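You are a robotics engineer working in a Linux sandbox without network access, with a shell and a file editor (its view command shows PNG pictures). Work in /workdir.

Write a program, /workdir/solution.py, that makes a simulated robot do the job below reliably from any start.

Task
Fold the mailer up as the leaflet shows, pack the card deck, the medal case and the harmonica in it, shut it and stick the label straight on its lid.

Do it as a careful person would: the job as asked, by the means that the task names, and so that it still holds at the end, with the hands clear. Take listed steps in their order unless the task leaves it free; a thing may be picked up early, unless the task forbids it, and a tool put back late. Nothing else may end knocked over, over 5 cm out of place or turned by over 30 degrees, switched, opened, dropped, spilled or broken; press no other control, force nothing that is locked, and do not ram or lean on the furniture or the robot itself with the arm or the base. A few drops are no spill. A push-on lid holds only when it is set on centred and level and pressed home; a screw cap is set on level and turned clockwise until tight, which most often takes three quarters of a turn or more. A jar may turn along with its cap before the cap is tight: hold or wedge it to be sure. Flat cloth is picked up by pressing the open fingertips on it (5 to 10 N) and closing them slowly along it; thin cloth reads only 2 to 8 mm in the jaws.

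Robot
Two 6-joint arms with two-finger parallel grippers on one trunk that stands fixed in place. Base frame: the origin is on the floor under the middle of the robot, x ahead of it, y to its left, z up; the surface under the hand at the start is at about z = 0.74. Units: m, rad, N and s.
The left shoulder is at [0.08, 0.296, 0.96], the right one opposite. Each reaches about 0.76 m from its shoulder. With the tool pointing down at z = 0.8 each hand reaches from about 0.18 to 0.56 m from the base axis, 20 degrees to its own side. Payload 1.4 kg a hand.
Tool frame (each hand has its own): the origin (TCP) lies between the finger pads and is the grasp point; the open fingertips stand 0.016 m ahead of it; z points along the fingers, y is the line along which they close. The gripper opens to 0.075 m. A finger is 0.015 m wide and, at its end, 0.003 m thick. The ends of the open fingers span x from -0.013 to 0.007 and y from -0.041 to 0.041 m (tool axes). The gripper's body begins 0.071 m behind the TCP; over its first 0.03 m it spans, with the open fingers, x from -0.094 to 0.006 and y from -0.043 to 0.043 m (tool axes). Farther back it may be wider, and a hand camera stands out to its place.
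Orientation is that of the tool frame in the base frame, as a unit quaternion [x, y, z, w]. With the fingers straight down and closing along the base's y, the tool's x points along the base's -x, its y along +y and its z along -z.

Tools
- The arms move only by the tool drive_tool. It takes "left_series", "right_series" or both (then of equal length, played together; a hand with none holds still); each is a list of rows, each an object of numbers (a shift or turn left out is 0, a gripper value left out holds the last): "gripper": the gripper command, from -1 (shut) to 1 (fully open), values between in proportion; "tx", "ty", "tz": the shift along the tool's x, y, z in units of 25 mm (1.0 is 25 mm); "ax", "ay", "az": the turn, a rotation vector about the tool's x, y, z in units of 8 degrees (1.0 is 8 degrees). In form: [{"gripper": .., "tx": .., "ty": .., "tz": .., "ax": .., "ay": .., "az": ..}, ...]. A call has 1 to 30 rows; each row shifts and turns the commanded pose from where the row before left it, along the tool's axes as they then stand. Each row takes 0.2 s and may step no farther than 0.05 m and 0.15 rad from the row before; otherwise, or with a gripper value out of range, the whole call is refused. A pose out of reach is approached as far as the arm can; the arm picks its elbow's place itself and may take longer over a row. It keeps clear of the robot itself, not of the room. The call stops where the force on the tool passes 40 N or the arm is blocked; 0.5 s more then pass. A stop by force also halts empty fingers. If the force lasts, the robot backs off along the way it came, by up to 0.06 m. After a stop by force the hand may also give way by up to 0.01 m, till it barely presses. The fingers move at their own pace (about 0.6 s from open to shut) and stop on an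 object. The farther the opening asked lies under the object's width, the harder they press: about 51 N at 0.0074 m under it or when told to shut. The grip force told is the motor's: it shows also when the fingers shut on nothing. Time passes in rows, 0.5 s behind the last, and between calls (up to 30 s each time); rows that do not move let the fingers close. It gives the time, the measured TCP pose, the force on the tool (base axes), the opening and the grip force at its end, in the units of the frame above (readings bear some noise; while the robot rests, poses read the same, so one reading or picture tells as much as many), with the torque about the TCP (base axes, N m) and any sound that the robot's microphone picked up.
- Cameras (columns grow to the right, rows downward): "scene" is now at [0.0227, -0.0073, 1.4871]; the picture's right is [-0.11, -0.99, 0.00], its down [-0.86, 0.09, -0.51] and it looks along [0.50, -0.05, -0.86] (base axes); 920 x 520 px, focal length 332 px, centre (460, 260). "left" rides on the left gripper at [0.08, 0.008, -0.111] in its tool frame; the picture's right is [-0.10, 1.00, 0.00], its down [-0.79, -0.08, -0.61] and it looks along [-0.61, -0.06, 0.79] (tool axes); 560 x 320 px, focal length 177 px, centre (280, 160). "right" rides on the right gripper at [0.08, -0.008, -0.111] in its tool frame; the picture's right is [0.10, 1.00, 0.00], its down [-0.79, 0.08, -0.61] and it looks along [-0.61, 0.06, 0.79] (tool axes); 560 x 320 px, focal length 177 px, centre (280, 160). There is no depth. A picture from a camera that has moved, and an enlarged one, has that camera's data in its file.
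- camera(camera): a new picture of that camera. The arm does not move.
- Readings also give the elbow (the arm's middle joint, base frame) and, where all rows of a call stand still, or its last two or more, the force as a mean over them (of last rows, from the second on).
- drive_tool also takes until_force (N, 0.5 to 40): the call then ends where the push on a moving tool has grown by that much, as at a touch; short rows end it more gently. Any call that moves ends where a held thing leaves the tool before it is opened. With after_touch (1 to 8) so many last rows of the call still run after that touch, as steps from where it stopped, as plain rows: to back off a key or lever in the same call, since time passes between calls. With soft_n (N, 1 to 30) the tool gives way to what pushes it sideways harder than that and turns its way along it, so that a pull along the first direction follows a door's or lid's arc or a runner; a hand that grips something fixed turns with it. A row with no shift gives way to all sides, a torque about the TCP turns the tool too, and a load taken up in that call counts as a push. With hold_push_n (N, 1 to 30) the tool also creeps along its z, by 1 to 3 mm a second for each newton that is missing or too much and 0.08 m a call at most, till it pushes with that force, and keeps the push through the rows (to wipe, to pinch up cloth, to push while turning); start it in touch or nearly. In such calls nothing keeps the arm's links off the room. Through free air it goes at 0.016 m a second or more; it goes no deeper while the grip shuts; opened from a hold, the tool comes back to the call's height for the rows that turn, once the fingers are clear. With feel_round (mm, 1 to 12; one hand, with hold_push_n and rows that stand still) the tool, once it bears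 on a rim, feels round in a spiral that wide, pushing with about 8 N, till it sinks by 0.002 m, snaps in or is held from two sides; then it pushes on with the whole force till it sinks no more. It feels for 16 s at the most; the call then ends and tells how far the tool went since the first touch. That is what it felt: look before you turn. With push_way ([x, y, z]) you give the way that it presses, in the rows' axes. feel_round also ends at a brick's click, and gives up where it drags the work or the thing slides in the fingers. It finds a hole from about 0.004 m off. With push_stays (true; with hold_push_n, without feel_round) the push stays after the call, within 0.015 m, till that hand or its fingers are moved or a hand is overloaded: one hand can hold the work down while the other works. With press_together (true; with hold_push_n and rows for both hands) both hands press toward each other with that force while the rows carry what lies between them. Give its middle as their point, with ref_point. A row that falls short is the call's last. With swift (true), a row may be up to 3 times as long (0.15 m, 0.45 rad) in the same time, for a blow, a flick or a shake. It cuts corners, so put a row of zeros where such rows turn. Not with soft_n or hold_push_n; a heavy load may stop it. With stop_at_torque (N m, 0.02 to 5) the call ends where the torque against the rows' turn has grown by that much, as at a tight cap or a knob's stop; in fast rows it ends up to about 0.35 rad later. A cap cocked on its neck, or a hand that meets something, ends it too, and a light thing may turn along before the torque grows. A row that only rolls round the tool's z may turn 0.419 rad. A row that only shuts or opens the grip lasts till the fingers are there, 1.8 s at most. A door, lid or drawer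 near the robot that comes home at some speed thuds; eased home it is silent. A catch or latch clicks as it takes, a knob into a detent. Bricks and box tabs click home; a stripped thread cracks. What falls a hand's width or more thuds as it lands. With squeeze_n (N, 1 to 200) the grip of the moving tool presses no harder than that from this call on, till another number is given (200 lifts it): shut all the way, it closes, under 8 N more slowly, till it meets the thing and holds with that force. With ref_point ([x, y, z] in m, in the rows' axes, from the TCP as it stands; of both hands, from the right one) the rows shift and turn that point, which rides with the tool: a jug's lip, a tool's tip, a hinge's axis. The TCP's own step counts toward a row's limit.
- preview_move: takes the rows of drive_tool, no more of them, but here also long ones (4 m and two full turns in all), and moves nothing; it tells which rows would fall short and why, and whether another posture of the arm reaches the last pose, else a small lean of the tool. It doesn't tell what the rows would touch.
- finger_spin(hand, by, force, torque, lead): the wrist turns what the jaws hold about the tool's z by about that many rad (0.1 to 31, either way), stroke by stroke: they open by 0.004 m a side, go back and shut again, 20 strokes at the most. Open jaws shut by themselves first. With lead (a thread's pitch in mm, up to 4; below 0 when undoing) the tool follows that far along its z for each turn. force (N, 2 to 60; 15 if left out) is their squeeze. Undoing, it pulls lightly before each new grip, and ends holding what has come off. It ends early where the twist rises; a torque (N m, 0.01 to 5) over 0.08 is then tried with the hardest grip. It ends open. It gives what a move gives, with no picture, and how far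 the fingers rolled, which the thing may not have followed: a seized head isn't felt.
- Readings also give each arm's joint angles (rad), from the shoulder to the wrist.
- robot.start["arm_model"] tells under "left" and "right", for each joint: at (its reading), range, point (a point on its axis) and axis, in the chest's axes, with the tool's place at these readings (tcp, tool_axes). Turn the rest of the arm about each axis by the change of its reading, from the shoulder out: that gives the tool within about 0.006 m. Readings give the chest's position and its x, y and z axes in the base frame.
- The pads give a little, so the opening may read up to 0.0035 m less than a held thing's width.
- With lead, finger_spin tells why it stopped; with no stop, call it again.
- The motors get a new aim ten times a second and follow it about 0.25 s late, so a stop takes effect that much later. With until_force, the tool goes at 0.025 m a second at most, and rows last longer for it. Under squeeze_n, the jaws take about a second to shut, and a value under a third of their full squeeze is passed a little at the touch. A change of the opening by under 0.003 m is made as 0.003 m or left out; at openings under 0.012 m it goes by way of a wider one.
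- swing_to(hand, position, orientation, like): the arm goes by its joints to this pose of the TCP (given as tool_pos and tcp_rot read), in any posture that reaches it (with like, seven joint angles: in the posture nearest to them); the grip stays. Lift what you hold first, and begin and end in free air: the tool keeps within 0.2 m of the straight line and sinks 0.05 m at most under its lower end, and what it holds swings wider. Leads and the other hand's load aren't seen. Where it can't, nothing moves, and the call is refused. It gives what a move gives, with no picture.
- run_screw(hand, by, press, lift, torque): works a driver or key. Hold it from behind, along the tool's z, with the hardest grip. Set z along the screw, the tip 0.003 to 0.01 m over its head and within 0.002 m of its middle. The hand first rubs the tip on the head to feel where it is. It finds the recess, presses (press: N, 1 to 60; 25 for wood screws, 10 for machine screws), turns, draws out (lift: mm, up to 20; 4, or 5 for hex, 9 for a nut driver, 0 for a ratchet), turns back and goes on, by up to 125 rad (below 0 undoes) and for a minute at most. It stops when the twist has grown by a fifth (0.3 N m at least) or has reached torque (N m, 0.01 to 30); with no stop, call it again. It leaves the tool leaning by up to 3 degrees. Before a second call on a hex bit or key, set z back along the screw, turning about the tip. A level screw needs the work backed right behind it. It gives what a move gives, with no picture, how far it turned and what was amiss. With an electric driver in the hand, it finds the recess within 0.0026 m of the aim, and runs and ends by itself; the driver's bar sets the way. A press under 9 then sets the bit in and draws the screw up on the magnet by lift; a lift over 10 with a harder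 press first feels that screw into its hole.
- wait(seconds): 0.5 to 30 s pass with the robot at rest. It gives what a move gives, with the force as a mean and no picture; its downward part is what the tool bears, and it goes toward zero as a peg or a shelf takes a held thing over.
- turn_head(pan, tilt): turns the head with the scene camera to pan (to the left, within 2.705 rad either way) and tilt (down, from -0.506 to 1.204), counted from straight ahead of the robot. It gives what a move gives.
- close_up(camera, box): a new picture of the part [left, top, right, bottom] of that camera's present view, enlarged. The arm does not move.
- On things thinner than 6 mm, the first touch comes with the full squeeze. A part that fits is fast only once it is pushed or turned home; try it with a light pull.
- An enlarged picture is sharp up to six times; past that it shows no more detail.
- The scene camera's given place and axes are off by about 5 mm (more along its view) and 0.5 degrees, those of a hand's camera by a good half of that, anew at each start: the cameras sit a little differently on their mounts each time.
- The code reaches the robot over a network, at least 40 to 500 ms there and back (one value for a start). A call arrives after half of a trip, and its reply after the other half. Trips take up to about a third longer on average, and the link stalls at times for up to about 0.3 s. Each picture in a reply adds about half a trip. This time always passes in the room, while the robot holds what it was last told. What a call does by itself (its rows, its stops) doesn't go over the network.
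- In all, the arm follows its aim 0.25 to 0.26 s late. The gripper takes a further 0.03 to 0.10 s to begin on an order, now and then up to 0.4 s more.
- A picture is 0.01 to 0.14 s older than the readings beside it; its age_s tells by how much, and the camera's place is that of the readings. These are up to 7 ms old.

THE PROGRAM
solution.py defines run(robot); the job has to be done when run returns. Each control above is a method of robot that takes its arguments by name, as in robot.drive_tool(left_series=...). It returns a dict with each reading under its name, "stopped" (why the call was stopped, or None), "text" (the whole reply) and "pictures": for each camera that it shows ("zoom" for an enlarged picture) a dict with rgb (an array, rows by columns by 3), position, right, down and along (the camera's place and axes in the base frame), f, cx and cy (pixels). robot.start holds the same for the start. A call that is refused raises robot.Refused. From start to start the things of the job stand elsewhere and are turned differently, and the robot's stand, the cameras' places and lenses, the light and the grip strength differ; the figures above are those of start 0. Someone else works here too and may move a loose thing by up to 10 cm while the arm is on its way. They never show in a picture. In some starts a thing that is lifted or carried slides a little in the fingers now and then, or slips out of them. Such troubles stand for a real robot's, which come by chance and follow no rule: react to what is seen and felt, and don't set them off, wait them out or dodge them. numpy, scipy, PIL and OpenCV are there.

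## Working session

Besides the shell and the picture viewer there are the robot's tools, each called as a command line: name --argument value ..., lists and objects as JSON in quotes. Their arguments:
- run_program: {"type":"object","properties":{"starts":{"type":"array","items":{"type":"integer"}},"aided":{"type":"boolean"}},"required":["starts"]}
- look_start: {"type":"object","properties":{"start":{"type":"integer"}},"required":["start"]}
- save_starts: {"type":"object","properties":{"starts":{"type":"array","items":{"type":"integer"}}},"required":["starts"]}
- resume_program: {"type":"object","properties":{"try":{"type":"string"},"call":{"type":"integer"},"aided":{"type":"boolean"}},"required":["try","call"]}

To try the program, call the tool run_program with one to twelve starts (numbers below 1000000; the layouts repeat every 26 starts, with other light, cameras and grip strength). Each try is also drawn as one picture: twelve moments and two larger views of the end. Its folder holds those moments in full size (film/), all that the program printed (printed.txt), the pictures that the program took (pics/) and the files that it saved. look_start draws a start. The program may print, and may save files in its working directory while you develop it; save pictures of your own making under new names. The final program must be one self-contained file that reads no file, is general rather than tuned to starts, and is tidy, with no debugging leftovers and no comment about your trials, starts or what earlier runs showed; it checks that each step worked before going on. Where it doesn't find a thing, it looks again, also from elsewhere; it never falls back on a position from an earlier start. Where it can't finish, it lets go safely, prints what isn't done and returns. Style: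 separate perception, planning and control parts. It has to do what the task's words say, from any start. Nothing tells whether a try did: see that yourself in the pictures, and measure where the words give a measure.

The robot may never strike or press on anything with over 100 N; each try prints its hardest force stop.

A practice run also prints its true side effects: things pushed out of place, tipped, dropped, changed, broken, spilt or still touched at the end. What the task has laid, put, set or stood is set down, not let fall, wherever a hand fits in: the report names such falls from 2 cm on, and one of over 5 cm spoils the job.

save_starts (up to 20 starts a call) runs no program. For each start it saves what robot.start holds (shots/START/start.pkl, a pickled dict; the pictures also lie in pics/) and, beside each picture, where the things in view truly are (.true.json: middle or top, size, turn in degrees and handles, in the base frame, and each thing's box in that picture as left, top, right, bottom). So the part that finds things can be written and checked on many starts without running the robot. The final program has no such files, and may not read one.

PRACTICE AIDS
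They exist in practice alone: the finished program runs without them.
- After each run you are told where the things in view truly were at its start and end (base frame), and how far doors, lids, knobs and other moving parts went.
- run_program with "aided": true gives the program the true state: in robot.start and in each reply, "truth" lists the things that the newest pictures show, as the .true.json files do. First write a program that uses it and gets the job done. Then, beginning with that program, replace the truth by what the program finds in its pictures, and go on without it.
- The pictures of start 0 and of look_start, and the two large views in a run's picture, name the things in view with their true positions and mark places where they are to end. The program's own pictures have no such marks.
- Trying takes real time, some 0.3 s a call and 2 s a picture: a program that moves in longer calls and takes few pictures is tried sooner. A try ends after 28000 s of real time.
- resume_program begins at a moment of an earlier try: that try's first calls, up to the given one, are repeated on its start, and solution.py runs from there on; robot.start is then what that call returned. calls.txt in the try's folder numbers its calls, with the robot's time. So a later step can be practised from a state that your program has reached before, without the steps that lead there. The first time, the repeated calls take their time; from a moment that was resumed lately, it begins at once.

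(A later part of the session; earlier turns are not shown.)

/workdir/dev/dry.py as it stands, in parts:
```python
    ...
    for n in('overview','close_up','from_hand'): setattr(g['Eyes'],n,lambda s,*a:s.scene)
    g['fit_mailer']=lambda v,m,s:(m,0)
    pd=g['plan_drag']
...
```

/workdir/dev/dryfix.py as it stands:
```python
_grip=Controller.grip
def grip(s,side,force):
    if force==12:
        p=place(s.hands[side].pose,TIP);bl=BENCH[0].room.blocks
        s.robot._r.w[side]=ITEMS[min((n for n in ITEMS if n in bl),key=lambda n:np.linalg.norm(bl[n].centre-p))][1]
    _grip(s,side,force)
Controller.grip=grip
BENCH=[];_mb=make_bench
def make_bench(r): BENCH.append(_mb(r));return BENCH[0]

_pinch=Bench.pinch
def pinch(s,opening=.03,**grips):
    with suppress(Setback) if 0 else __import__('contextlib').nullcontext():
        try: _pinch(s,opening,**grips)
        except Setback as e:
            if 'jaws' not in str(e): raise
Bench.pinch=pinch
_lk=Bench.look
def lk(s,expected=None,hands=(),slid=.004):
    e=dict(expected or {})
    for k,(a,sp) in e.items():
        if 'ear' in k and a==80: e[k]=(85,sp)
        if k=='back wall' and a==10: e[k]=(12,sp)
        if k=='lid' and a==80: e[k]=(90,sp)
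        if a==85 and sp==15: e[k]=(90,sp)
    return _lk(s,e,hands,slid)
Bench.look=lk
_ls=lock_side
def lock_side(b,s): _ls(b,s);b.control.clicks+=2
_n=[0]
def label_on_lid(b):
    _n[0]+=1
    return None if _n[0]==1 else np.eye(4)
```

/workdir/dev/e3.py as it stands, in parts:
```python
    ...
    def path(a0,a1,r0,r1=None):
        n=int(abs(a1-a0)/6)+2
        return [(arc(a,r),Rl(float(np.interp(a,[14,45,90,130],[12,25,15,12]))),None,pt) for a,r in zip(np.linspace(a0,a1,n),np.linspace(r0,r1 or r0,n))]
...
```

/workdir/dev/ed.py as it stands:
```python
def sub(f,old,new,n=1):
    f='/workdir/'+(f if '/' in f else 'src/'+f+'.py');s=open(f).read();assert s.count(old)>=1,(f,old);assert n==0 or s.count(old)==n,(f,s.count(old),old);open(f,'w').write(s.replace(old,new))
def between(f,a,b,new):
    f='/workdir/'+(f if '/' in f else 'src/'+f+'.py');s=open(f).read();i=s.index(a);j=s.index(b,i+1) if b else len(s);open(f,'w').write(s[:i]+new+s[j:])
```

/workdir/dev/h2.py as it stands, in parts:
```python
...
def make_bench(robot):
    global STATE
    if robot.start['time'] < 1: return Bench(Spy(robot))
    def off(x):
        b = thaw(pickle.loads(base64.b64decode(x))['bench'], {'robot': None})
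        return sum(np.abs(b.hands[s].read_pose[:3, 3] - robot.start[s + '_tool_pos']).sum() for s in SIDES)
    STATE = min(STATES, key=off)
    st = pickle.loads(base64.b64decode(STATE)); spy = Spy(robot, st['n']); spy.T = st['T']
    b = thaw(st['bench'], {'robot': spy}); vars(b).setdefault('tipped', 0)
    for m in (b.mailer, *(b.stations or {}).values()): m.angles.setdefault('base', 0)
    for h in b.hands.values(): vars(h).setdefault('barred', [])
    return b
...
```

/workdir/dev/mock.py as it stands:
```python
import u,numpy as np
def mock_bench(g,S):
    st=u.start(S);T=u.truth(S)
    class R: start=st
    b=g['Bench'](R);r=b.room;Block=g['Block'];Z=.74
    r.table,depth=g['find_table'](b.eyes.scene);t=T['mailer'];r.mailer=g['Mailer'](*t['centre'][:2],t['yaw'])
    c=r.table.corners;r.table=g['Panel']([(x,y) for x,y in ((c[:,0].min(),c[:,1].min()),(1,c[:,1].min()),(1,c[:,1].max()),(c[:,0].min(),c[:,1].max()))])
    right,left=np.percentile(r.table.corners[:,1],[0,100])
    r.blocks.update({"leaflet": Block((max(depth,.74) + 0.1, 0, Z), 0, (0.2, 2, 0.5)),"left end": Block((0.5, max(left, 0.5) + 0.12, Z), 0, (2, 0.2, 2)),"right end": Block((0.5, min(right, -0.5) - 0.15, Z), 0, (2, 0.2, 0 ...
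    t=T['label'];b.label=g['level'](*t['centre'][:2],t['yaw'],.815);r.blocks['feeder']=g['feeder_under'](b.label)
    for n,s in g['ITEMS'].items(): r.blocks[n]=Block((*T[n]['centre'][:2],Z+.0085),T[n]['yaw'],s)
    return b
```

```bash
cd /workdir; cat src/e1_room.py src/e3_lid.py src/e4_label.py
```

```text
# ======================================================================
# Planning: room for the arms
# ======================================================================

ARM_GAP = 0.02
FINGER_COUNT = 2 * len(FINGER_SPHERES)
BULKY = np.r_[0:FINGER_COUNT:3, FINGER_COUNT:FINGER_COUNT + len(BODY_SPHERES)]


def leaning(toward, degrees):
    """Straight down, leant by so many degrees toward a level direction."""
    angle = np.radians(degrees)[..., None]
    return unit(toward) * np.sin(angle) - EZ * np.cos(angle)


def aimed(along, edge):
    """Tool axes: the fingers point along `along`, their straight edge (and the camera) faces `edge`."""
    z = unit(along)
    x = unit(edge - dot(edge, z)[..., None] * z)
    return np.stack([x, np.cross(z, x), z], -1)


def fingertip(axes, toward, opening):
    """The tool point at the end of the inner face of the finger that lies toward `toward`."""
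    return TIP + EY * np.sign(axes[:, 1] @ toward) * opening / 2


class Waypoint:
    """A tool point brought to a place, with a jaw opening and a force that the tool is to exert there."""

    def __init__(self, axes, target, point=TIP, opening=None, force=(0, 0, 0)):
        self.axes, self.target, self.point = axes, np.array(target, float), np.array(point, float)
        self.opening, self.force = opening, np.array(force, float)

    @property
    def pose(self):
        return frame(self.axes, self.target - self.axes @ self.point)

    def but(self, shift=(0, 0, 0), **changes):
        values = {**vars(self), **changes}
        values["target"] = values["target"] + np.asarray(shift, float)
        return Waypoint(**values)

    def slack(self, shift=(0, 0, 0), **changes):
        """The same without a force."""
        return self.but(shift, force=(0, 0, 0), **changes)

    def drawn_back(self, distance, **changes):
        return self.slack(-distance * self.axes[:, 2], **changes)

    def toward(self, other, share):
        turn = rotation_vector(self.axes.T @ other.axes)
        begin = place(self.pose, other.point)
        opening = other.opening
        if opening is not None and self.opening is not None and self.opening > 0:
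            opening = self.opening + (opening - self.opening) * share
        return Waypoint(self.axes @ rotation(turn * share), begin + (other.target - begin) * share, other.point,
                        opening, self.force + (other.force - self.force) * share)


def from_body(centres):
    """Distances of an arm's spheres from the robot's body, less the berth that it wants; the camera's is wider."""
    distances = np.minimum(PLATFORM.distance(centres), TRUNK.distance(centres)) - ARM_GAP
    distances[..., FINGER_COUNT] -= 0.03
    return distances


class Room:
    """What the arms have to keep clear of."""

    def __init__(self, hands):
        self.hands = hands
        self.mailer = None
        self.table = None
        self.blocks = {}

    def gaps(self, side, q, opening, mailer=None, skip=(), other=None):
        """Clearances of the fingers and of the rest of the arm, by obstacle, for stacks of joint angles."""
        centres, radii = self.hands[side].arm.spheres(q, opening)
        distances = {name: block.distance(centres) for name, block in self.blocks.items() if name not in skip}
        distances["table"] = centres[..., 2] - TABLE_Z
        if "body" not in skip:
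            distances["body"] = from_body(centres)
        mailer = mailer or self.mailer
        if mailer and "mailer" not in skip:
            distances["mailer"] = mailer.distance(centres, skip)
        if "arm" not in skip:
            partner = self.hands[OTHER[side]]
            theirs, their_radii = partner.arm.spheres(*(other or (partner.q, partner.opening)))
            squares = dot(centres, centres)[..., None] + dot(theirs, theirs) - 2 * centres @ theirs.T
            distances["arm"] = (np.sqrt(np.maximum(squares, 0)) - their_radii).min(-1) - ARM_GAP
        return {name: ((d - radii)[..., :FINGER_COUNT].min(-1), (d - radii)[..., FINGER_COUNT:].min(-1))
                for name, d in distances.items()}

    def clearance(self, side, q, opening, **options):
        return np.min([np.minimum(*pair) for pair in self.gaps(side, q, opening, **options).values()], axis=0)

    def poke_margin(self, side, q, mailer, opening=0):
        """Clearance from things, where the very ends of the fingers may touch."""
        centres, radii = self.hands[side].arm.spheres(q, opening)
        allowance = np.zeros(len(radii))
        allowance[:FINGER_COUNT] = np.tile(np.interp(FINGER_SPHERES[:, 3], [-0.05, -0.01, 0.008], [0, 0.008, 0.03]), 2)
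        distances = [centres[..., 2] - TABLE_Z, mailer.distance(centres)]
        distances += [block.distance(centres) for block in self.blocks.values()]
        return (np.min(distances, axis=0) - radii + allowance).min(-1)

    def robot_margin(self, side, q, others=None, opening=0):
        """Clearance from the robot's own body and from postures of the other arm (its present one by default)."""
        partner = self.hands[OTHER[side]]
        centres, radii = self.hands[side].arm.spheres(q, opening)
        centres, radii, nearest = centres[..., BULKY, :], radii[BULKY], from_body(centres)[..., BULKY]
        for posture in partner.postures() if others is None else others:
            theirs, their_radii = (values[BULKY] for values in partner.arm.spheres(*posture))
            squares = dot(centres, centres)[..., None] + dot(theirs, theirs) - 2 * centres @ theirs.T
            nearest = np.minimum(nearest, (np.sqrt(np.maximum(squares, 0)) - their_radii).min(-1) - ARM_GAP)
        return np.minimum((nearest - radii).min(-1), self.hands[side].from_barred(q))

    def route(self, side, begin, end, opening, margin=0.02, skip=()):
        """Joint angles from begin to end between which straight lines keep clear, or None."""
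        arm = self.hands[side].arm
        at_ends = self.clearance(side, np.array([begin, end]), opening, skip=skip)
        tips = place(arm.tool(np.array([begin, end])), TIP)

        def is_free(a, b):
            q = np.linspace(a, b, int(np.abs(b - a).max() / 0.04) + 2)
            away = np.linalg.norm(place(arm.tool(q), TIP)[:, None] - tips, axis=-1)
            needed = np.minimum(margin, (at_ends - 0.002 + 0.2 * away).min(-1))
            return bool(np.all(self.clearance(side, q, opening, skip=skip) >= needed))

        def escapes(q):
            T = arm.tool(q)
            for shift in (0.06 * EZ, -0.06 * T[:3, 2], 0.12 * EZ, -0.12 * T[:3, 2], 0.06 * EZ - 0.06 * T[:3, 2]):
                angles, slack = arm.solve(frame(T[:3, :3], T[:3, 3] + shift))
                if slack > 0:
                    yield angles

        if is_free(begin, end):
            return [begin, end]
        trees = [[[q]] + [[q, via] for via in escapes(q) if is_free(q, via)] for q in (begin, end)]
        for first in trees[0]:
            for last in trees[1]:
                if is_free(first[-1], last[-1]):
                    return first + last[::-1]
        random = np.random.default_rng(0)
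        for attempt in range(300):
            grown, facing = trees[attempt % 2], trees[1 - attempt % 2]
            via = grown[random.integers(len(grown))][-1] if attempt % 3 else (begin + end) / 2
            via = via + random.normal(0, 0.25, 6) * [1, 1, 1, 1, 1, 2] + [0, -0.1, 0, 0, 0, 0]
            if arm.solve(arm.tool(via))[1] < 0.05 or np.any(via < arm.limits[:, 0]) or np.any(via > arm.limits[:, 1]):
                continue
            branch, partner = (min(tree, key=lambda b: np.abs(b[-1] - via).sum()) for tree in (grown, facing))
            if is_free(branch[-1], via):
                grown.append(branch + [via])
                if is_free(via, partner[-1]):
                    joined = grown[-1] + partner[::-1]
                    return joined[::-1] if attempt % 2 else joined
        return None


TIP_CORNERS = TIP + np.array([(x, y, 0) for x in (-0.005, 0.005) for y in (-0.003, 0.003)])
POKE_AXES = np.array([aimed(leaning(turned(EZ, way) @ EX, lean), turned(EZ, way + roll) @ EX)
                      for lean in (8, 20, 32, 44, 56, 68) for way in range(0, 360, 45 if lean < 10 else 20)
                      for roll in range(0, 360, 30)])


class Touch:
    """A spot that the shut fingertips press on, the way they press, the force and the mailer's shape meanwhile."""

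    def __init__(self, spot, way, force, mailer):
        self.spot, self.way, self.force, self.mailer = spot, unit(way), np.array(force, float), mailer

    def tool_points(self, axes):
        """The part of the tips that meets the spot first."""
        weights = np.exp((self.way @ axes) @ TIP_CORNERS.T / 0.0007)
        return weights @ TIP_CORNERS / weights.sum(-1, keepdims=True)

    def waypoint(self, axes):
        return Waypoint(axes, self.spot, self.tool_points(axes), 0, self.force)


def rate_pokes(room, side, touch, axes, others):
    """Joint angles and margins (m) for the tool axes that may serve for a touch."""
    arm = room.hands[side].arm
    axes = axes[axes[:, :, 2] @ touch.way > -0.15]
    q, slack = arm.reach(frame(axes, touch.spot - (axes @ touch.tool_points(axes)[..., None])[..., 0]))
    keep = slack > 0.08
    axes, q, slack = axes[keep], q[keep], slack[keep]
    give = touch.force @ arm.jacobian(q, TIP)[:, :3] / JOINT_STIFFNESS
    aims = q + give
    margin = np.minimum(np.minimum(slack, arm.solve(arm.tool(aims))[1]) * 0.08, (0.3 - np.abs(give).max(1)) * 0.2)
    for stage in range(3):
        keep = np.argsort(-margin)[:np.clip(np.sum(margin > 0.002), 40, None)]
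        axes, q, aims, margin = axes[keep], q[keep], aims[keep], margin[keep]
        if stage == 0:
            margin = np.minimum(margin, room.poke_margin(side, q, touch.mailer))
        elif stage == 1:
            for angles in (q, aims):
                margin = np.minimum(margin, room.robot_margin(side, angles, others))
    return axes, q, margin


def plan_pokes(room, side, touches, keys=6, others=None):
    """Waypoints for a row of touches, with the tool turned so that it keeps clear; and the least margin."""
    chosen = np.unique(np.linspace(0, len(touches) - 1, keys).round().astype(int))
    layers, costs, links = [], None, []
    for k in chosen:
        axes, q, margin = rate_pokes(room, side, touches[k], POKE_AXES, others)
        if len(q) == 0:
            return None, -np.inf
        own = np.exp(-margin / 0.007) + 0.01 * np.abs(q[:, 5]) + 0.03 * axes[:, 2, 2]
        if layers:
            total = costs[:, None] + 0.3 * np.sum((layers[-1][1][:, None] - q) ** 2, axis=-1)
            links.append(total.argmin(0))
            own = own + total.min(0)
        costs = own
        layers.append((axes, q, margin))
    picks = [costs.argmin()]
    for link in links[::-1]:
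        picks.insert(0, link[picks[0]])
    key_q = np.array([layer[1][i] for layer, i in zip(layers, picks)])
    q = np.stack([np.interp(np.arange(len(touches)), chosen, column) for column in key_q.T], -1)
    axes = room.hands[side].arm.true_tool(q)[:, :3, :3]
    return [t.waypoint(a) for t, a in zip(touches, axes)], min(layer[2][i] for layer, i in zip(layers, picks))


HOLD_AXES = np.array([aimed(leaning(turned(EZ, way) @ EX, lean), turned(EZ, way + roll) @ EX)
                      for lean in (10, 20, 30, 40) for way in range(0, 360, 20) for roll in range(0, 360, 30)])


def some(things, count):
    return [things[k] for k in np.linspace(0, len(things) - 1, count).round().astype(int)]


def postures_on(hand, path, count=5):
    """Commanded joint angles and openings here and there along a path."""
    path = some(path, count)
    return [(q, w.opening or 0) for q, w in zip(sum(hand.motor_aims(path)), path)]


def plan_hold(room, side, spots, shapes, others, force, opening):
    """How to press the card down at one of some spots, clear of its shapes and of the other arm's postures.

    Open jaws press with both tips, which keeps the card from swivelling. Gives the waypoint and its margin."""
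    arm, choices = room.hands[side].arm, HOLD_AXES[np.abs(HOLD_AXES[:, 2, 1]) * opening < 1e-6]
    axes, spots = np.tile(choices, (len(spots), 1, 1)), np.repeat(spots, len(choices), 0)
    q, slack = arm.reach(frame(axes, spots - axes @ TIP))
    J = arm.jacobian(q, TIP)[:, :3]
    give = -J[:, 2] / JOINT_STIFFNESS
    yielding = np.maximum(np.abs(give).max(1) / 0.2, np.linalg.norm(J @ give[..., None], axis=(1, 2)) / 0.125)
    forces = np.minimum(force, 1 / yielding)
    aims = q + give * forces[:, None]
    margin = np.minimum(np.minimum(slack, arm.solve(arm.tool(aims))[1]) * 0.08, 0.025)

    def from_things(k):
        gaps = room.gaps(side, q[k], opening, skip=["mailer", "arm"])
        return np.min([body if name == "table" else np.minimum(tips + 0.008, body) for name, (tips, body) in gaps.items()], 0)

    def from_card(k):
        gaps = [room.gaps(side, q[k], opening, shape, shape.lying() + ["arm"])["mailer"] for shape in shapes]
        return np.min([np.minimum(tips + 0.008, body) for tips, body in gaps], 0)

    def from_robot(k):
        return np.minimum(*(room.robot_margin(side, angles[k], others, opening) for angles in (q, aims)))

    live = np.flatnonzero(slack > 0.15)
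    if len(live) == 0:
        return None, -np.inf
    for clearance in (from_things, from_robot, from_card):
        margin[live] = np.minimum(margin[live], clearance(live))
        live = live[np.argsort(-margin[live] - 0.0005 * forces[live])[:max(60, len(live) // 2)]]
    best = live[np.argmax((margin + 0.0005 * forces - 0.004 * axes[:, 2, 2] - 0.001 * np.abs(q[:, 5]))[live])]
    return Waypoint(axes[best], spots[best], opening=opening, force=-forces[best] * EZ), margin[best]


# ======================================================================
# Planning: strokes that shut the lid
# ======================================================================
# The wings and the tuck are bent beforehand, but not much: their spring is what holds the lid in the box.

PAD = np.array([-0.002, 0.0, 0.009])
WINGS = [side + " lid wing" for side in SIDES]


def bite(mailer, panel, point, way, flip, down):
    """The jaws hold a panel at a point of the flat blank, where the fingers point along `way` (degrees)."""
    T, along = mailer.frames()[panel], turned(EZ, way) @ EX
    return Waypoint(T[:3, :3] @ aimed(along, flip * np.cross(EZ, along)), place(T, [*point, 0]), PAD, 0, -down * EZ)


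def wing_crank(mailer, side):
    wing, sign = side + " lid wing", SIGN[side]
    return [bite(mailer.folded({wing: angle}), wing, (sign * 0.132, 0.205), 90 + sign * 125, sign, 3)
            for angle in np.linspace(mailer.angles[wing], 105, 12)]


def tuck_crank(mailer):
    """The right hand bends the tuck over; the lid goes back meanwhile, which keeps the hand in reach."""
    shapes = np.linspace((mailer.angles["tuck flap"], mailer.angles["lid"]), (114, -30), 16)
    return [bite(mailer.folded({"tuck flap": tuck, "lid": lid}), "tuck flap", (0.055, 0.294), 235, 1, 2) for tuck, lid in shapes]


def lid_carry(mailer, side):
    """One finger bears on the tuck, which steadies the box; the other shoves a wing in; so they take the lid down.

    Rows: progress, angles of the lid, the tuck and the wing, lever on the wing, press on the tuck."""
    wing, sign, inward = side + " lid wing", SIGN[side], mailer.way(-SIGN[side], 0, 0)
    lid, tuck, spread = (mailer.angles[name] for name in ("lid", "tuck flap", wing))
    rows = [(0, lid, tuck - 12, spread - 10, 0.045, 0), (10, lid, tuck + 14, spread - 5, 0.045, 2.4),
            (50, lid + 5, 82, 102, 0.047, 2.4), (80, 30, 78, 102, 0.044, 1.6), (100, 50, 76, 102, 0.038, 1.4),
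            (120, 66, 74, 102, 0.026, 1.4)]
    path = []
    for _, down, bent, shoved, lever, press in ramp(rows, 10.5):
        frames = mailer.folded({"lid": down, "tuck flap": bent, wing: shoved}).frames()
        high = place(frames["tuck flap"], [sign * 0.066, 0.265, -CARD / 2])
        span = high - place(frames[wing], [sign * (0.0868 + lever), 0.229 - 0.42 * lever, -CARD / 2])
        across, opening = unit(span), min(np.linalg.norm(span), WIDE_OPEN)
        along = mailer.way(-sign, 0.25, -0.5)
        along = unit(along - across * (across @ along))
        axes = aimed(along, sign * np.cross(across, along))
        force = inward * np.interp(shoved, [55, 102], [0, 1.6]) - press * EZ
        path.append(Waypoint(axes, high, fingertip(axes, across, opening), opening, force))
    return path


def corner_hold(mailer):
    """The left hand's fingers on the top of the left wall, by the front corner."""
    inward = mailer.way(1, 0, 0)
    return Waypoint(aimed(leaning(inward, 40), inward), mailer.point(-0.096, -0.05, 0.0755), (-0.007, 0, 0.013), 0, -9 * EZ)


def tucking(mailer):
    """The right jaws straddle the tuck's crease and lead the tuck in behind the front wall; then one presses the lid home.

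    Rows: progress, angles of the lid and of the tuck, gap of the rear finger, drive on the lid."""
    lid, tuck, front = mailer.angles["lid"], mailer.angles["tuck flap"], mailer.way(0, -1, 0)
    over = max(lid + 8, 40)
    rows = [(-5, lid, tuck - 12, 0.004, 0), (5, lid, tuck + 5, 0.007, 0), (30, lid + 5, 98, 0.008, 0),
            (50, over, 121, 0.004, 1), (60, over + 6, 121, 0, 4), (80, 66, 121, 0, 5.5), (85, 67, 119, 0, 6)]

    def straddling(across):
        return aimed(np.cross(mailer.way(1, 0, 0), across), mailer.way(1, 0, 0)) @ turned(EY, -32)

    leading, pressing = [], []
    for _, down, bent, gap, drive in ramp(rows, 5):
        frames = mailer.folded({"lid": down, "tuck flap": bent}).frames()
        tip = place(frames["tuck flap"], [0, 0.289, -CARD / 2])
        span = tip - place(frames["lid"], [0, 0.215, -CARD / 2 - gap])
        axes, opening = straddling(front if span[2] > 0 else unit(span)), min(np.linalg.norm(span), WIDE_OPEN)
        force = frames["tuck flap"][:3, 2] * 4.8 * np.clip((bent - tuck) / (121 - tuck), 0, 1) + frames["lid"][:3, 2] * drive
        leading.append(Waypoint(axes, tip, fingertip(axes, front, opening) + CORNER, opening, force))
    for down, opening, force in ((67, 0.055, 5.5), (70, 0.07, 5), (75, 0.07, 5), (82, 0.07, 5), (90, 0.07, 7)):
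        axes, tip = straddling(front), place(mailer.folded({"lid": down}).frames()["lid"], [0, 0.215, -CARD / 2])
        pressing.append(Waypoint(axes, tip, fingertip(axes, -front, opening) + CORNER, opening, -force * EZ))
    return leading, pressing


def lid_raising(mailer):
    """The shut fingers get under the edge of a tuck that has missed the box, and raise the lid by it."""
    back, path = mailer.way(0, 1, 0), []
    for share in np.linspace(0, 1, 8):
        T = mailer.folded({"lid": mailer.angles["lid"] * (1 - share) + 20 * share}).frames()["tuck flap"]
        lean = min(36 + 60 * share, 60)
        axes = hand_axes(back, lean, mailer.way(1, 0, 0), 28)
        tip = place(T, [0, 0.3135, CARD / 2 + 0.005 * (share == 0)]) + 0.02 * leaning(back, lean)
        path.append(Waypoint(axes, tip, fingertip(axes, back, 0.006) + CORNER, 0, 1.5 * EZ * min(3 * share, 1)))
    return path


def lid_work(mailer):
    bent = mailer.folded({**dict.fromkeys(WINGS, 50), "tuck flap": 66, "lid": -8})
    return ([(side, wing_crank(mailer, side)) for side in SIDES] + [(side, lid_carry(bent, side)) for side in SIDES]
            + [("right", tuck_crank(mailer)), ("left", [wall_pinch(mailer, "left")]), ("left", [corner_hold(mailer)]),
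               ("right", sum(tucking(bent.folded({"lid": 36})), []))])


# ======================================================================
# Planning: strokes that take and lay the label
# ======================================================================
# The right hand bites the label's overhanging end. A grip is the fingers' skew and the side that the camera is on.

LABEL_BITE, LABEL_OVERHANG, LABEL_DROOP = 0.012, 0.024, 8
LABEL_ON_LID = frame(origin=(0.02, 0, 0.0735))


def label_axes(label, grip, bend):
    """Tool axes on the end of a label, when that end is bent up by an angle; and the way to the upper finger."""
    (skew, flip), bent = grip, label[:3, :3] @ turned(EX, -bend)
    along = bent @ turned(EZ, skew) @ EY
    return aimed(along, flip * np.cross(bent[:, 2], along)), bent[:, 2]


def label_taking(label, grip, bend):
    """The lower finger gets under the label's end and lifts it to the upper one; then the label is peeled off."""
    (axes, up), slope = label_axes(label, grip, bend), label[:3, :3] @ turned(EX, -bend) @ EY
    under = place(label, [0, -LABEL[1] / 2 - 0.003, 0]) + LABEL_BITE * slope
    lifted = place(label, [0, LABEL_OVERHANG - LABEL[1] / 2, 0]) - (LABEL_OVERHANG - LABEL_BITE) * slope
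    closing = [Waypoint(axes, tip, fingertip(axes, -up, opening), opening) for tip, opening in (
        (under - 0.007 * up - 0.025 * axes[:, 2], 0.04), (under - 0.007 * up, 0.04), (under, 0.036), (lifted, 0.016))]
    shut = Waypoint(axes, lifted, opening=0)
    return closing + [shut] * 3, [shut.but(rise * EZ - 0.2 * rise * label[:3, 1]) for rise in (0.02, 0.05, 0.08)]


def label_laying(mailer, grip, bend):
    """The label's far end meets the lid first, and the rest is let down from there; then the fingers leave."""
    goal, free = mailer.pose @ LABEL_ON_LID, LABEL[1] - LABEL_BITE
    axes, touch = label_axes(goal, grip, bend)[0], free * np.sin(np.radians(bend + LABEL_DROOP))
    laying = [Waypoint(axes, place(goal, [0, LABEL[1] / 2 - np.sqrt((chord * free) ** 2 - z ** 2), z]), opening=0)
              for z, chord in zip(np.linspace(touch, 0.012, 4), (1, 0.975, 0.975, 0.99))]
    loose = laying[-1].but(0.004 * EZ, opening=0.012)
    leaving = [loose] * 3 + [loose.but(-0.028 * goal[:3, 1]), loose.but(0.035 * EZ - 0.035 * goal[:3, 1])]
    return [laying[0].but(0.025 * EZ)] + laying, leaving


def label_dabs(mailer, spots, force=5):
    """Touches that press on spots of the label, with a hop before each and after the last."""
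    tops = place(mailer.pose @ LABEL_ON_LID, [(x, y, 0) for x, y in spots])
    return [Touch(top + rise * EZ, -EZ, -push * EZ, mailer) for top in tops for rise, push in ((0.012, 0), (0, force), (0.012, 0))]
```

```bash
cd /workdir; sed -i "s/g\['fit_mailer'\]=lambda v,m,s:(m,0)/g['fit_mailer']=lambda v,m,s,f:(m,0)/" dev/dry.py
python3 - <<'E'
import sys;sys.path.insert(0,'dev')
from ed import *
sub('dev/h2.py',"vars(b).setdefault('tipped', 0)","vars(b).setdefault('tipped', 0); vars(b).setdefault('lost', None)")
E
dev/mk dbg+all; (timeout 560 python3 dev/dry.py "[0,4,8,10,16,21,2,3,5,7,12,15,17]" "GAVE|FAILED|File|Error|DONE|SETBACK" > /tmp/d1.txt 2>&1 &) ; timeout 560 python3 dev/dry.py "[18,19,20,22,23,24,25,1,6,9,11,13,14]" "GAVE|FAILED|File|Error|DONE|SETBACK" > /tmp/d2.txt 2>&1; sleep 5; cut -c1-400 /tmp/d1.txt /tmp/d2.txt
```

```text
DONE 11
0 rows 3345 t29 SETBACK 100 the jaws have missed the card < fold_side hold_box_at slide_box pinch pinch|SETBACK 116 the jaws have missed the card < fold_side straighten_back_wall pinch pinch|SETBACK 153 the jaws have missed the card < fold_side hold_box_at slide_box pinch pinch|SETBACK 199 the jaws have missed the card < pack place_box slide_box pinch pinch|SETBACK 246 the jaws have missed the car
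DONE 11
4 rows 3488 t31 SETBACK 121 the jaws have missed the card < fold_side hold_box_at slide_box pinch pinch|SETBACK 137 the jaws have missed the card < fold_side straighten_back_wall pinch pinch|SETBACK 174 the jaws have missed the card < fold_side hold_box_at slide_box pinch pinch|SETBACK 219 the jaws have missed the card < pack place_box slide_box pinch pinch|SETBACK 265 the jaws have missed the car
DONE 11
8 rows 3357 t31 SETBACK 102 the jaws have missed the card < fold_side hold_box_at slide_box pinch pinch|SETBACK 119 the jaws have missed the card < fold_side straighten_back_wall pinch pinch|SETBACK 156 the jaws have missed the card < fold_side hold_box_at slide_box pinch pinch|SETBACK 202 the jaws have missed the card < pack place_box slide_box pinch pinch|SETBACK 250 the jaws have missed the car
DONE 11
10 rows 3552 t31 SETBACK 110 the jaws have missed the card < fold_side hold_box_at slide_box pinch pinch|SETBACK 125 the jaws have missed the card < fold_side straighten_back_wall pinch pinch|SETBACK 162 the jaws have missed the card < fold_side hold_box_at slide_box pinch pinch|SETBACK 208 the jaws have missed the card < pack place_box slide_box pinch pinch|SETBACK 255 the jaws have missed the ca
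DONE 11
16 rows 3527 t33 SETBACK 110 the jaws have missed the card < fold_side hold_box_at slide_box pinch pinch|SETBACK 126 the jaws have missed the card < fold_side straighten_back_wall pinch pinch|SETBACK 163 the jaws have missed the card < fold_side hold_box_at slide_box pinch pinch|SETBACK 208 the jaws have missed the card < pack place_box slide_box pinch pinch|SETBACK 271 the jaws have missed the ca
DONE 11
21 rows 3167 t28 SETBACK 91 the jaws have missed the card < fold_side hold_box_at slide_box pinch pinch|SETBACK 107 the jaws have missed the card < fold_side straighten_back_wall pinch pinch|SETBACK 144 the jaws have missed the card < fold_side hold_box_at slide_box pinch pinch|SETBACK 190 the jaws have missed the card < pack place_box slide_box pinch pinch|SETBACK 239 the jaws have missed the car
DONE 11
2 rows 3221 t31 SETBACK 89 the jaws have missed the card < fold_side hold_box_at slide_box pinch pinch|SETBACK 105 the jaws have missed the card < fold_side straighten_back_wall pinch pinch|SETBACK 142 the jaws have missed the card < fold_side hold_box_at slide_box pinch pinch|SETBACK 187 the jaws have missed the card < pack place_box slide_box pinch pinch|SETBACK 235 the jaws have missed the card
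DONE 11
3 rows 3388 t33 SETBACK 100 the jaws have missed the card < fold_side hold_box_at slide_box pinch pinch|SETBACK 116 the jaws have missed the card < fold_side straighten_back_wall pinch pinch|SETBACK 153 the jaws have missed the card < fold_side hold_box_at slide_box pinch pinch|SETBACK 198 the jaws have missed the card < pack place_box slide_box pinch pinch|SETBACK 263 the jaws have missed the car
DONE 11
5 rows 3192 t32 SETBACK 89 the jaws have missed the card < fold_side hold_box_at slide_box pinch pinch|SETBACK 105 the jaws have missed the card < fold_side straighten_back_wall pinch pinch|SETBACK 142 the jaws have missed the card < fold_side hold_box_at slide_box pinch pinch|SETBACK 187 the jaws have missed the card < pack place_box slide_box pinch pinch|SETBACK 251 the jaws have missed the card
DONE 11
7 rows 3392 t30 SETBACK 101 the jaws have missed the card < fold_side hold_box_at slide_box pinch pinch|SETBACK 117 the jaws have missed the card < fold_side straighten_back_wall pinch pinch|SETBACK 154 the jaws have missed the card < fold_side hold_box_at slide_box pinch pinch|SETBACK 200 the jaws have missed the card < pack place_box slide_box pinch pinch|SETBACK 248 the jaws have missed the car
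DONE 11
12 rows 3202 t28 SETBACK 90 the jaws have missed the card < fold_side hold_box_at slide_box pinch pinch|SETBACK 107 the jaws have missed the card < fold_side straighten_back_wall pinch pinch|SETBACK 144 the jaws have missed the card < fold_side hold_box_at slide_box pinch pinch|SETBACK 190 the jaws have missed the card < pack place_box slide_box pinch pinch|SETBACK 237 the jaws have missed the car
DONE 11
15 rows 3468 t31 SETBACK 100 the jaws have missed the card < fold_side hold_box_at slide_box pinch pinch|SETBACK 116 the jaws have missed the card < fold_side straighten_back_wall pinch pinch|SETBACK 153 the jaws have missed the card < fold_side hold_box_at slide_box pinch pinch|SETBACK 199 the jaws have missed the card < pack place_box slide_box pinch pinch|SETBACK 261 the jaws have missed the ca
DONE 11
17 rows 3282 t29 SETBACK 88 the jaws have missed the card < fold_side hold_box_at slide_box pinch pinch|SETBACK 104 the jaws have missed the card < fold_side straighten_back_wall pinch pinch|SETBACK 141 the jaws have missed the card < fold_side hold_box_at slide_box pinch pinch|SETBACK 186 the jaws have missed the card < pack place_box slide_box pinch pinch|SETBACK 233 the jaws have missed the car
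DONE 11
18 rows 3450 t30 SETBACK 111 the jaws have missed the card < fold_side hold_box_at slide_box pinch pinch|SETBACK 127 the jaws have missed the card < fold_side straighten_back_wall pinch pinch|SETBACK 164 the jaws have missed the card < fold_side hold_box_at slide_box pinch pinch|SETBACK 209 the jaws have missed the card < pack place_box slide_box pinch pinch|SETBACK 255 the jaws have missed the ca
DONE 11
19 rows 3502 t31 SETBACK 102 the jaws have missed the card < fold_side hold_box_at slide_box pinch pinch|SETBACK 118 the jaws have missed the card < fold_side straighten_back_wall pinch pinch|SETBACK 155 the jaws have missed the card < fold_side hold_box_at slide_box pinch pinch|SETBACK 201 the jaws have missed the card < pack place_box slide_box pinch pinch|SETBACK 267 the jaws have missed the ca
DONE 11
20 rows 3313 t31 SETBACK 89 the jaws have missed the card < fold_side hold_box_at slide_box pinch pinch|SETBACK 105 the jaws have missed the card < fold_side straighten_back_wall pinch pinch|SETBACK 142 the jaws have missed the card < fold_side hold_box_at slide_box pinch pinch|SETBACK 187 the jaws have missed the card < pack place_box slide_box pinch pinch|SETBACK 252 the jaws have missed the car
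DONE 11
22 rows 3131 t29 SETBACK 76 the jaws have missed the card < fold_side hold_box_at slide_box pinch pinch|SETBACK 92 the jaws have missed the card < fold_side straighten_back_wall pinch pinch|SETBACK 129 the jaws have missed the card < fold_side hold_box_at slide_box pinch pinch|SETBACK 174 the jaws have missed the card < pack place_box slide_box pinch pinch|SETBACK 221 the jaws have missed the card
DONE 11
23 rows 3112 t30 SETBACK 89 the jaws have missed the card < fold_side hold_box_at slide_box pinch pinch|SETBACK 105 the jaws have missed the card < fold_side straighten_back_wall pinch pinch|SETBACK 142 the jaws have missed the card < fold_side hold_box_at slide_box pinch pinch|SETBACK 188 the jaws have missed the card < pack place_box slide_box pinch pinch|SETBACK 244 the jaws have missed the car
DONE 11
24 rows 3269 t29 SETBACK 100 the jaws have missed the card < fold_side hold_box_at slide_box pinch pinch|SETBACK 116 the jaws have missed the card < fold_side straighten_back_wall pinch pinch|SETBACK 153 the jaws have missed the card < fold_side hold_box_at slide_box pinch pinch|SETBACK 198 the jaws have missed the card < pack place_box slide_box pinch pinch|SETBACK 245 the jaws have missed the ca
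DONE 11
25 rows 3287 t32 SETBACK 90 the jaws have missed the card < fold_side hold_box_at slide_box pinch pinch|SETBACK 108 the jaws have missed the card < fold_side straighten_back_wall pinch pinch|SETBACK 146 the jaws have missed the card < fold_side hold_box_at slide_box pinch pinch|SETBACK 191 the jaws have missed the card < pack place_box slide_box pinch pinch|SETBACK 238 the jaws have missed the car
DONE 11
1 rows 3158 t31 SETBACK 95 the jaws have missed the card < fold_side hold_box_at slide_box pinch pinch|SETBACK 112 the jaws have missed the card < fold_side straighten_back_wall pinch pinch|SETBACK 149 the jaws have missed the card < fold_side hold_box_at slide_box pinch pinch|SETBACK 194 the jaws have missed the card < pack place_box slide_box pinch pinch|SETBACK 243 the jaws have missed the card
DONE 11
6 rows 3298 t31 SETBACK 88 the jaws have missed the card < fold_side hold_box_at slide_box pinch pinch|SETBACK 106 the jaws have missed the card < fold_side straighten_back_wall pinch pinch|SETBACK 143 the jaws have missed the card < fold_side hold_box_at slide_box pinch pinch|SETBACK 188 the jaws have missed the card < pack place_box slide_box pinch pinch|SETBACK 244 the jaws have missed the card
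DONE 11
9 rows 3397 t31 SETBACK 121 the jaws have missed the card < fold_side hold_box_at slide_box pinch pinch|SETBACK 137 the jaws have missed the card < fold_side straighten_back_wall pinch pinch|SETBACK 174 the jaws have missed the card < fold_side hold_box_at slide_box pinch pinch|SETBACK 219 the jaws have missed the card < pack place_box slide_box pinch pinch|SETBACK 266 the jaws have missed the car
DONE 11
11 rows 3342 t31 SETBACK 106 the jaws have missed the card < fold_side hold_box_at slide_box pinch pinch|SETBACK 122 the jaws have missed the card < fold_side straighten_back_wall pinch pinch|SETBACK 159 the jaws have missed the card < fold_side hold_box_at slide_box pinch pinch|SETBACK 204 the jaws have missed the card < pack place_box slide_box pinch pinch|SETBACK 251 the jaws have missed the ca
DONE 11
13 rows 3323 t30 SETBACK 88 the jaws have missed the card < fold_side hold_box_at slide_box pinch pinch|SETBACK 104 the jaws have missed the card < fold_side straighten_back_wall pinch pinch|SETBACK 141 the jaws have missed the card < fold_side hold_box_at slide_box pinch pinch|SETBACK 187 the jaws have missed the card < pack place_box slide_box pinch pinch|SETBACK 244 the jaws have missed the car
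DONE 11
14 rows 3361 t29 SETBACK 111 the jaws have missed the card < fold_side hold_box_at slide_box pinch pinch|SETBACK 127 the jaws have missed the card < fold_side straighten_back_wall pinch pinch|SETBACK 164 the jaws have missed the card < fold_side hold_box_at slide_box pinch pinch|SETBACK 209 the jaws have missed the card < pack place_box slide_box pinch pinch|SETBACK 256 the jaws have missed the ca
```

```bash
cd /workdir; cat src/d3_things.py; cat dev/chk.py dev/u.py | head -60
```

```text
# ======================================================================
# Perception: things on the table
# ======================================================================

def rectangle(width, depth, middle=(0, 0)):
    return np.array([(-1, -1), (1, -1), (1, 1), (-1, 1)]) * [width / 2, depth / 2] + middle


def plane_map(view, image, plane, half, step):
    """An image resampled on a plane, within `half` of the plane's origin; rows run along y, columns along x."""
    x, y = (np.arange(-round(h / step), round(h / step) + 1) * step for h in half)
    return view.sample(image, place(plane, np.stack(np.meshgrid(x, y, 0.0), -1)[:, :, 0]))


def painted(polygons, radius, step):
    """A square map that is 1 inside the polygons."""
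    middle = round(radius / step)
    canvas = np.zeros((2 * middle + 1,) * 2, np.uint8)
    for polygon in polygons:
        cv2.fillConvexPoly(canvas, np.round((polygon / step + middle) * 16).astype(np.int32), 255, cv2.LINE_AA, 4)
    return canvas.astype(np.float32) / 255


def match_shape(view, plane, half, yaws, step, shape, inside, around, band):
    """Where a shape lies on a plane: (x, y, yaw) in the plane's frame, and a score up to 1.

    `shape` gives convex polygons for a yaw; `inside` and `around` are images that are 1 where a pixel
    fits the shape or the band around it, -1 where it does not and 0 where it tells nothing."""
    radius = max(np.linalg.norm(polygon, axis=1).max() for polygon in shape(0)) + band + 0.02
    maps = [plane_map(view, image, plane, np.add(half, round(radius / step) * step), step) for image in (inside, around)]
    best = (np.zeros(3), -np.inf)
    for yaw in yaws:
        body = painted(shape(yaw), radius, step)
        ring = cv2.dilate(body, disc(band / step)) - body
        score = sum(cv2.matchTemplate(image, part / part.sum() / 2, cv2.TM_CCORR) for image, part in zip(maps, (body, ring)))
        if score.max() > best[1]:
            rows, columns = np.nonzero(score > score.max() - 0.003)
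            best = (np.r_[(np.array([columns.mean(), rows.mean()]) - np.array(score.shape[::-1]) // 2) * step, yaw], score.max())
    return best


def spun(polygon, yaw):
    return polygon @ turned(EZ, yaw)[:2, :2].T


def signed(fits, misfits):
    return fits.astype(np.float32) - misfits


def find_blank(view):
    """The flat blank's rough place, and a score."""
    def shape(yaw):
        return [spun(panel.corners[:, :2], yaw) for panel in PANELS.values()]

    agreement = signed(view.card, view.table)
    (x, y, yaw), score = match_shape(view, level(0.42, 0, 0), (0.3, 0.45), range(0, 360, 3), 0.006, shape,
                                     agreement, -agreement, 0.025)
    return Mailer(0.42 + x, y, wrap(yaw)), score


def hidden_by(view, mailer, blocks):
    """The pixels that show the mailer or one of the blocks."""
    canvas = np.zeros(view.light.shape, np.uint8)
    solids = [block.corners() for block in blocks]
    if mailer:
        solids += [place(T, PANELS[name].corners) for name, T in mailer.frames().items()]
    for corners in solids:
        if np.all((corners - view.eye) @ view.pose[:3, 2] > 0.01):
            cv2.fillConvexPoly(canvas, cv2.convexHull(view.pixels(corners).astype(np.int32)), 1)
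    return cv2.dilate(canvas, disc(1)) > 0


def item_pixels(view, name):
    if name == "card deck":
        mask = (view.blue > 0.55) & (view.red < 0)
    elif name == "medal case":
        mask = view.red > 0.75 - 0.15 * np.minimum(view.blue, 0)
    else:
        mask = ~view.table & (view.light > view.ground_light - 0.55) & (view.blue < 0.4) & (view.red < 0.6)
    return mask.astype(np.uint8)


def find_item(view, name, middle, half, hidden, floor=TABLE_Z):
    """An item that lies flat within `half` of `middle`, and a score."""
    size = np.array(ITEMS[name])
    z = floor + size[2] / 2
    mask = item_pixels(view, name)
    width = view.scale(np.r_[middle[:2], z]) * 0.003
    mask = cv2.morphologyEx(mask, cv2.MORPH_CLOSE, disc(max(width, 1))) > 0
    ground = view.table
    if name == "harmonica":
        mask &= ~hidden
    else:
        ground = ground | view.card
    where, yaws = np.array(middle[:2], float), np.arange(0, 180, 6)
    for step in (0.004, 0.0015):
        lean = (where - view.eye[:2]) * size[2] / 2 / (view.eye[2] - z)

        def shape(yaw):
            top = spun(rectangle(*size[:2]), yaw)
            return [cv2.convexHull(np.r_[top + lean, top - lean].astype(np.float32))[:, 0]]

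        agreement = signed(mask, ground & ~mask)
        found, score = match_shape(view, level(*where, 0, z), half, yaws, step, shape, agreement, -agreement, 0.008)
        where, yaws, half = where + found[:2], found[2] + np.arange(-8, 9), (0.012, 0.012)
    return Block((*where, z), found[2], size), score


def label_pixels(view):
    paper = (np.abs(view.red - 0.07) < 0.1) & (np.abs(view.blue - 0.18) < 0.14) & ~view.table
    return paper & (view.light > view.ground_light)


def find_label(view, plane, half, yaws, ground):
    """The label's frame, if it lies in `plane` with `ground` pixels around it, and a score."""
    width = view.scale(plane[:3, 3]) * 0.005
    white = cv2.morphologyEx(label_pixels(view).astype(np.uint8), cv2.MORPH_CLOSE, disc(max(width, 1))) > 0
    inside, around = signed(white, ground & ~white), signed(ground & ~white, white)
    for step in (0.003, 0.001):
        found, score = match_shape(view, plane, half, yaws, step, lambda yaw: [spun(rectangle(*LABEL), yaw)],
                                   inside, around, 0.008)
        plane, yaws, half = plane @ level(*found, 0), np.arange(-5, 5.1, 0.5), (0.008, 0.008)
    return plane, score


def find_feeder(view, middle, half):
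    """The frame of the label on its feeder, whose overhanging end lies toward -y, and a score."""
    feeder = (view.blue > 0.11) & (view.red < 0.13) & (view.light < view.ground_light - 0.3)
    label, score = find_label(view, level(*middle[:2], 0, LABEL_Z), half, np.arange(0, 180, 4), feeder | view.table)
    ends = [np.mean(plane_map(view, feeder, label @ level(0, y, 0, 0), (0.04, 0.012), 0.003)) for y in (0.08, -0.08)]
    return label @ level(0, 0, 180 * (ends[1] > ends[0]), 0), min(score, max(ends))


def find_table(view):
    """The part of the table top that is seen, as a panel, and how far ahead it is free of the leaflet."""
    plane, half, step = level(0.55, 0, 0), np.array([0.5, 0.9]), 0.005
    green = plane_map(view, view.table & (view.light > view.ground_light - 0.7), plane, half, step) > 0.5
    count, labels = cv2.connectedComponents(cv2.morphologyEx(green.astype(np.uint8), cv2.MORPH_OPEN, disc(2)))
    patches = [np.argwhere(labels == k)[:, ::-1] * step - half + plane[:2, 3] for k in range(1, count)]
    spots = np.concatenate([patch for patch in patches if len(patch) > max(map(len, patches)) / 8])
    table = Panel(cv2.approxPolyDP(cv2.convexHull(spots.astype(np.float32)), 0.004, True)[:, 0])
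    depths = [spots[np.abs(spots[:, 1] - y) < 0.03, 0].max(initial=0) for y in np.arange(-0.2, 0.3, 0.02)]
    return table, max(np.percentile(depths, 15), 0.72)
# offline check of strokes: chk(g,b,side,path,shapes)
import sys;sys.path.insert(0,'/workdir/dev')
import glob,numpy as np,u
from mock import mock_bench
np.set_printoptions(suppress=True,linewidth=200,precision=2)
def load():
    g={};exec(compile(''.join(open(f).read() for f in sorted(glob.glob('/workdir/src/*.py'))),'src','exec'),g);return g
def chk(b,side,path,shapes=None,tag=''):
    h=b.hands[side];q,s=h.arm.reach(np.array([w.pose for w in path]));_,push=h.motor_aims(path);s2=h.arm.solve(h.arm.tool(q+push))[1]
    out=[]
    for k,w in enumerate(path):
        G=b.room.gaps(side,q[k],w.opening or 0,mailer=shapes[k*len(shapes)//len(path)] if shapes else None,skip=['arm','card deck','medal case','harmonica'])
        n=min(G,key=lambda n:G[n][1]);out.append((G[n][1],n,k))
    print(tag,side,'slack %.2f@%d cmd %.2f'%(s.min(),s.argmin(),s2.min()),'give %.2f'%abs(push).max(),'body %.0f %s@%d'%(min(out)[0]*1e3,*min(out)[1:]),'n',len(path))
import json,pickle,numpy as np,cv2
def loadpic(path):
    path=path.rsplit('.',1)[0] if path.endswith(('.png','.json')) else path
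    d=json.load(open(path+'.json'))
    d={k:(np.array(v,float) if isinstance(v,list) else v) for k,v in d.items()}
    d['rgb']=cv2.imread(path+'.png')[:,:,::-1].copy()
    return d
def proj(p,P):
    P=np.asarray(P,float)-p['position']
    z=P@p['along']
    return np.stack([p['cx']+p['f']*(P@p['right'])/z,p['cy']+p['f']*(P@p['down'])/z],-1)
def back(p,uv,z):
    uv=np.asarray(uv,float)
    d=p['along']+((uv[...,0]-p['cx'])/p['f'])[...,None]*p['right']+((uv[...,1]-p['cy'])/p['f'])[...,None]*p['down']
    t=(z-p['position'][2])/d[...,2]
    return p['position']+t[...,None]*d
def rectify(p,c,yaw,xr,yr,res,z):
    xs=np.arange(xr[0],xr[1],res);ys=np.arange(yr[1],yr[0],-res)
    X,Y=np.meshgrid(xs,ys);a=np.radians(yaw)
    P=np.stack([c[0]+X*np.cos(a)-Y*np.sin(a),c[1]+X*np.sin(a)+Y*np.cos(a),np.full_like(X,z)],-1)
    uv=proj(p,P).astype(np.float32)-0.5
    return cv2.remap(p['rgb'],uv[...,0],uv[...,1],cv2.INTER_CUBIC)
def truth(s):
    T={}
    for c in ['scene','left','right']:
        for t in json.load(open(f'/workdir/shots/{s}/pics/000_{c}.true.json'))['things']: T.setdefault(t['name'],t)
    return T
def start(s): return pickle.load(open(f'/workdir/shots/{s}/start.pkl','rb'))
def save(n,im): cv2.imwrite(n,im[:,:,::-1])
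```

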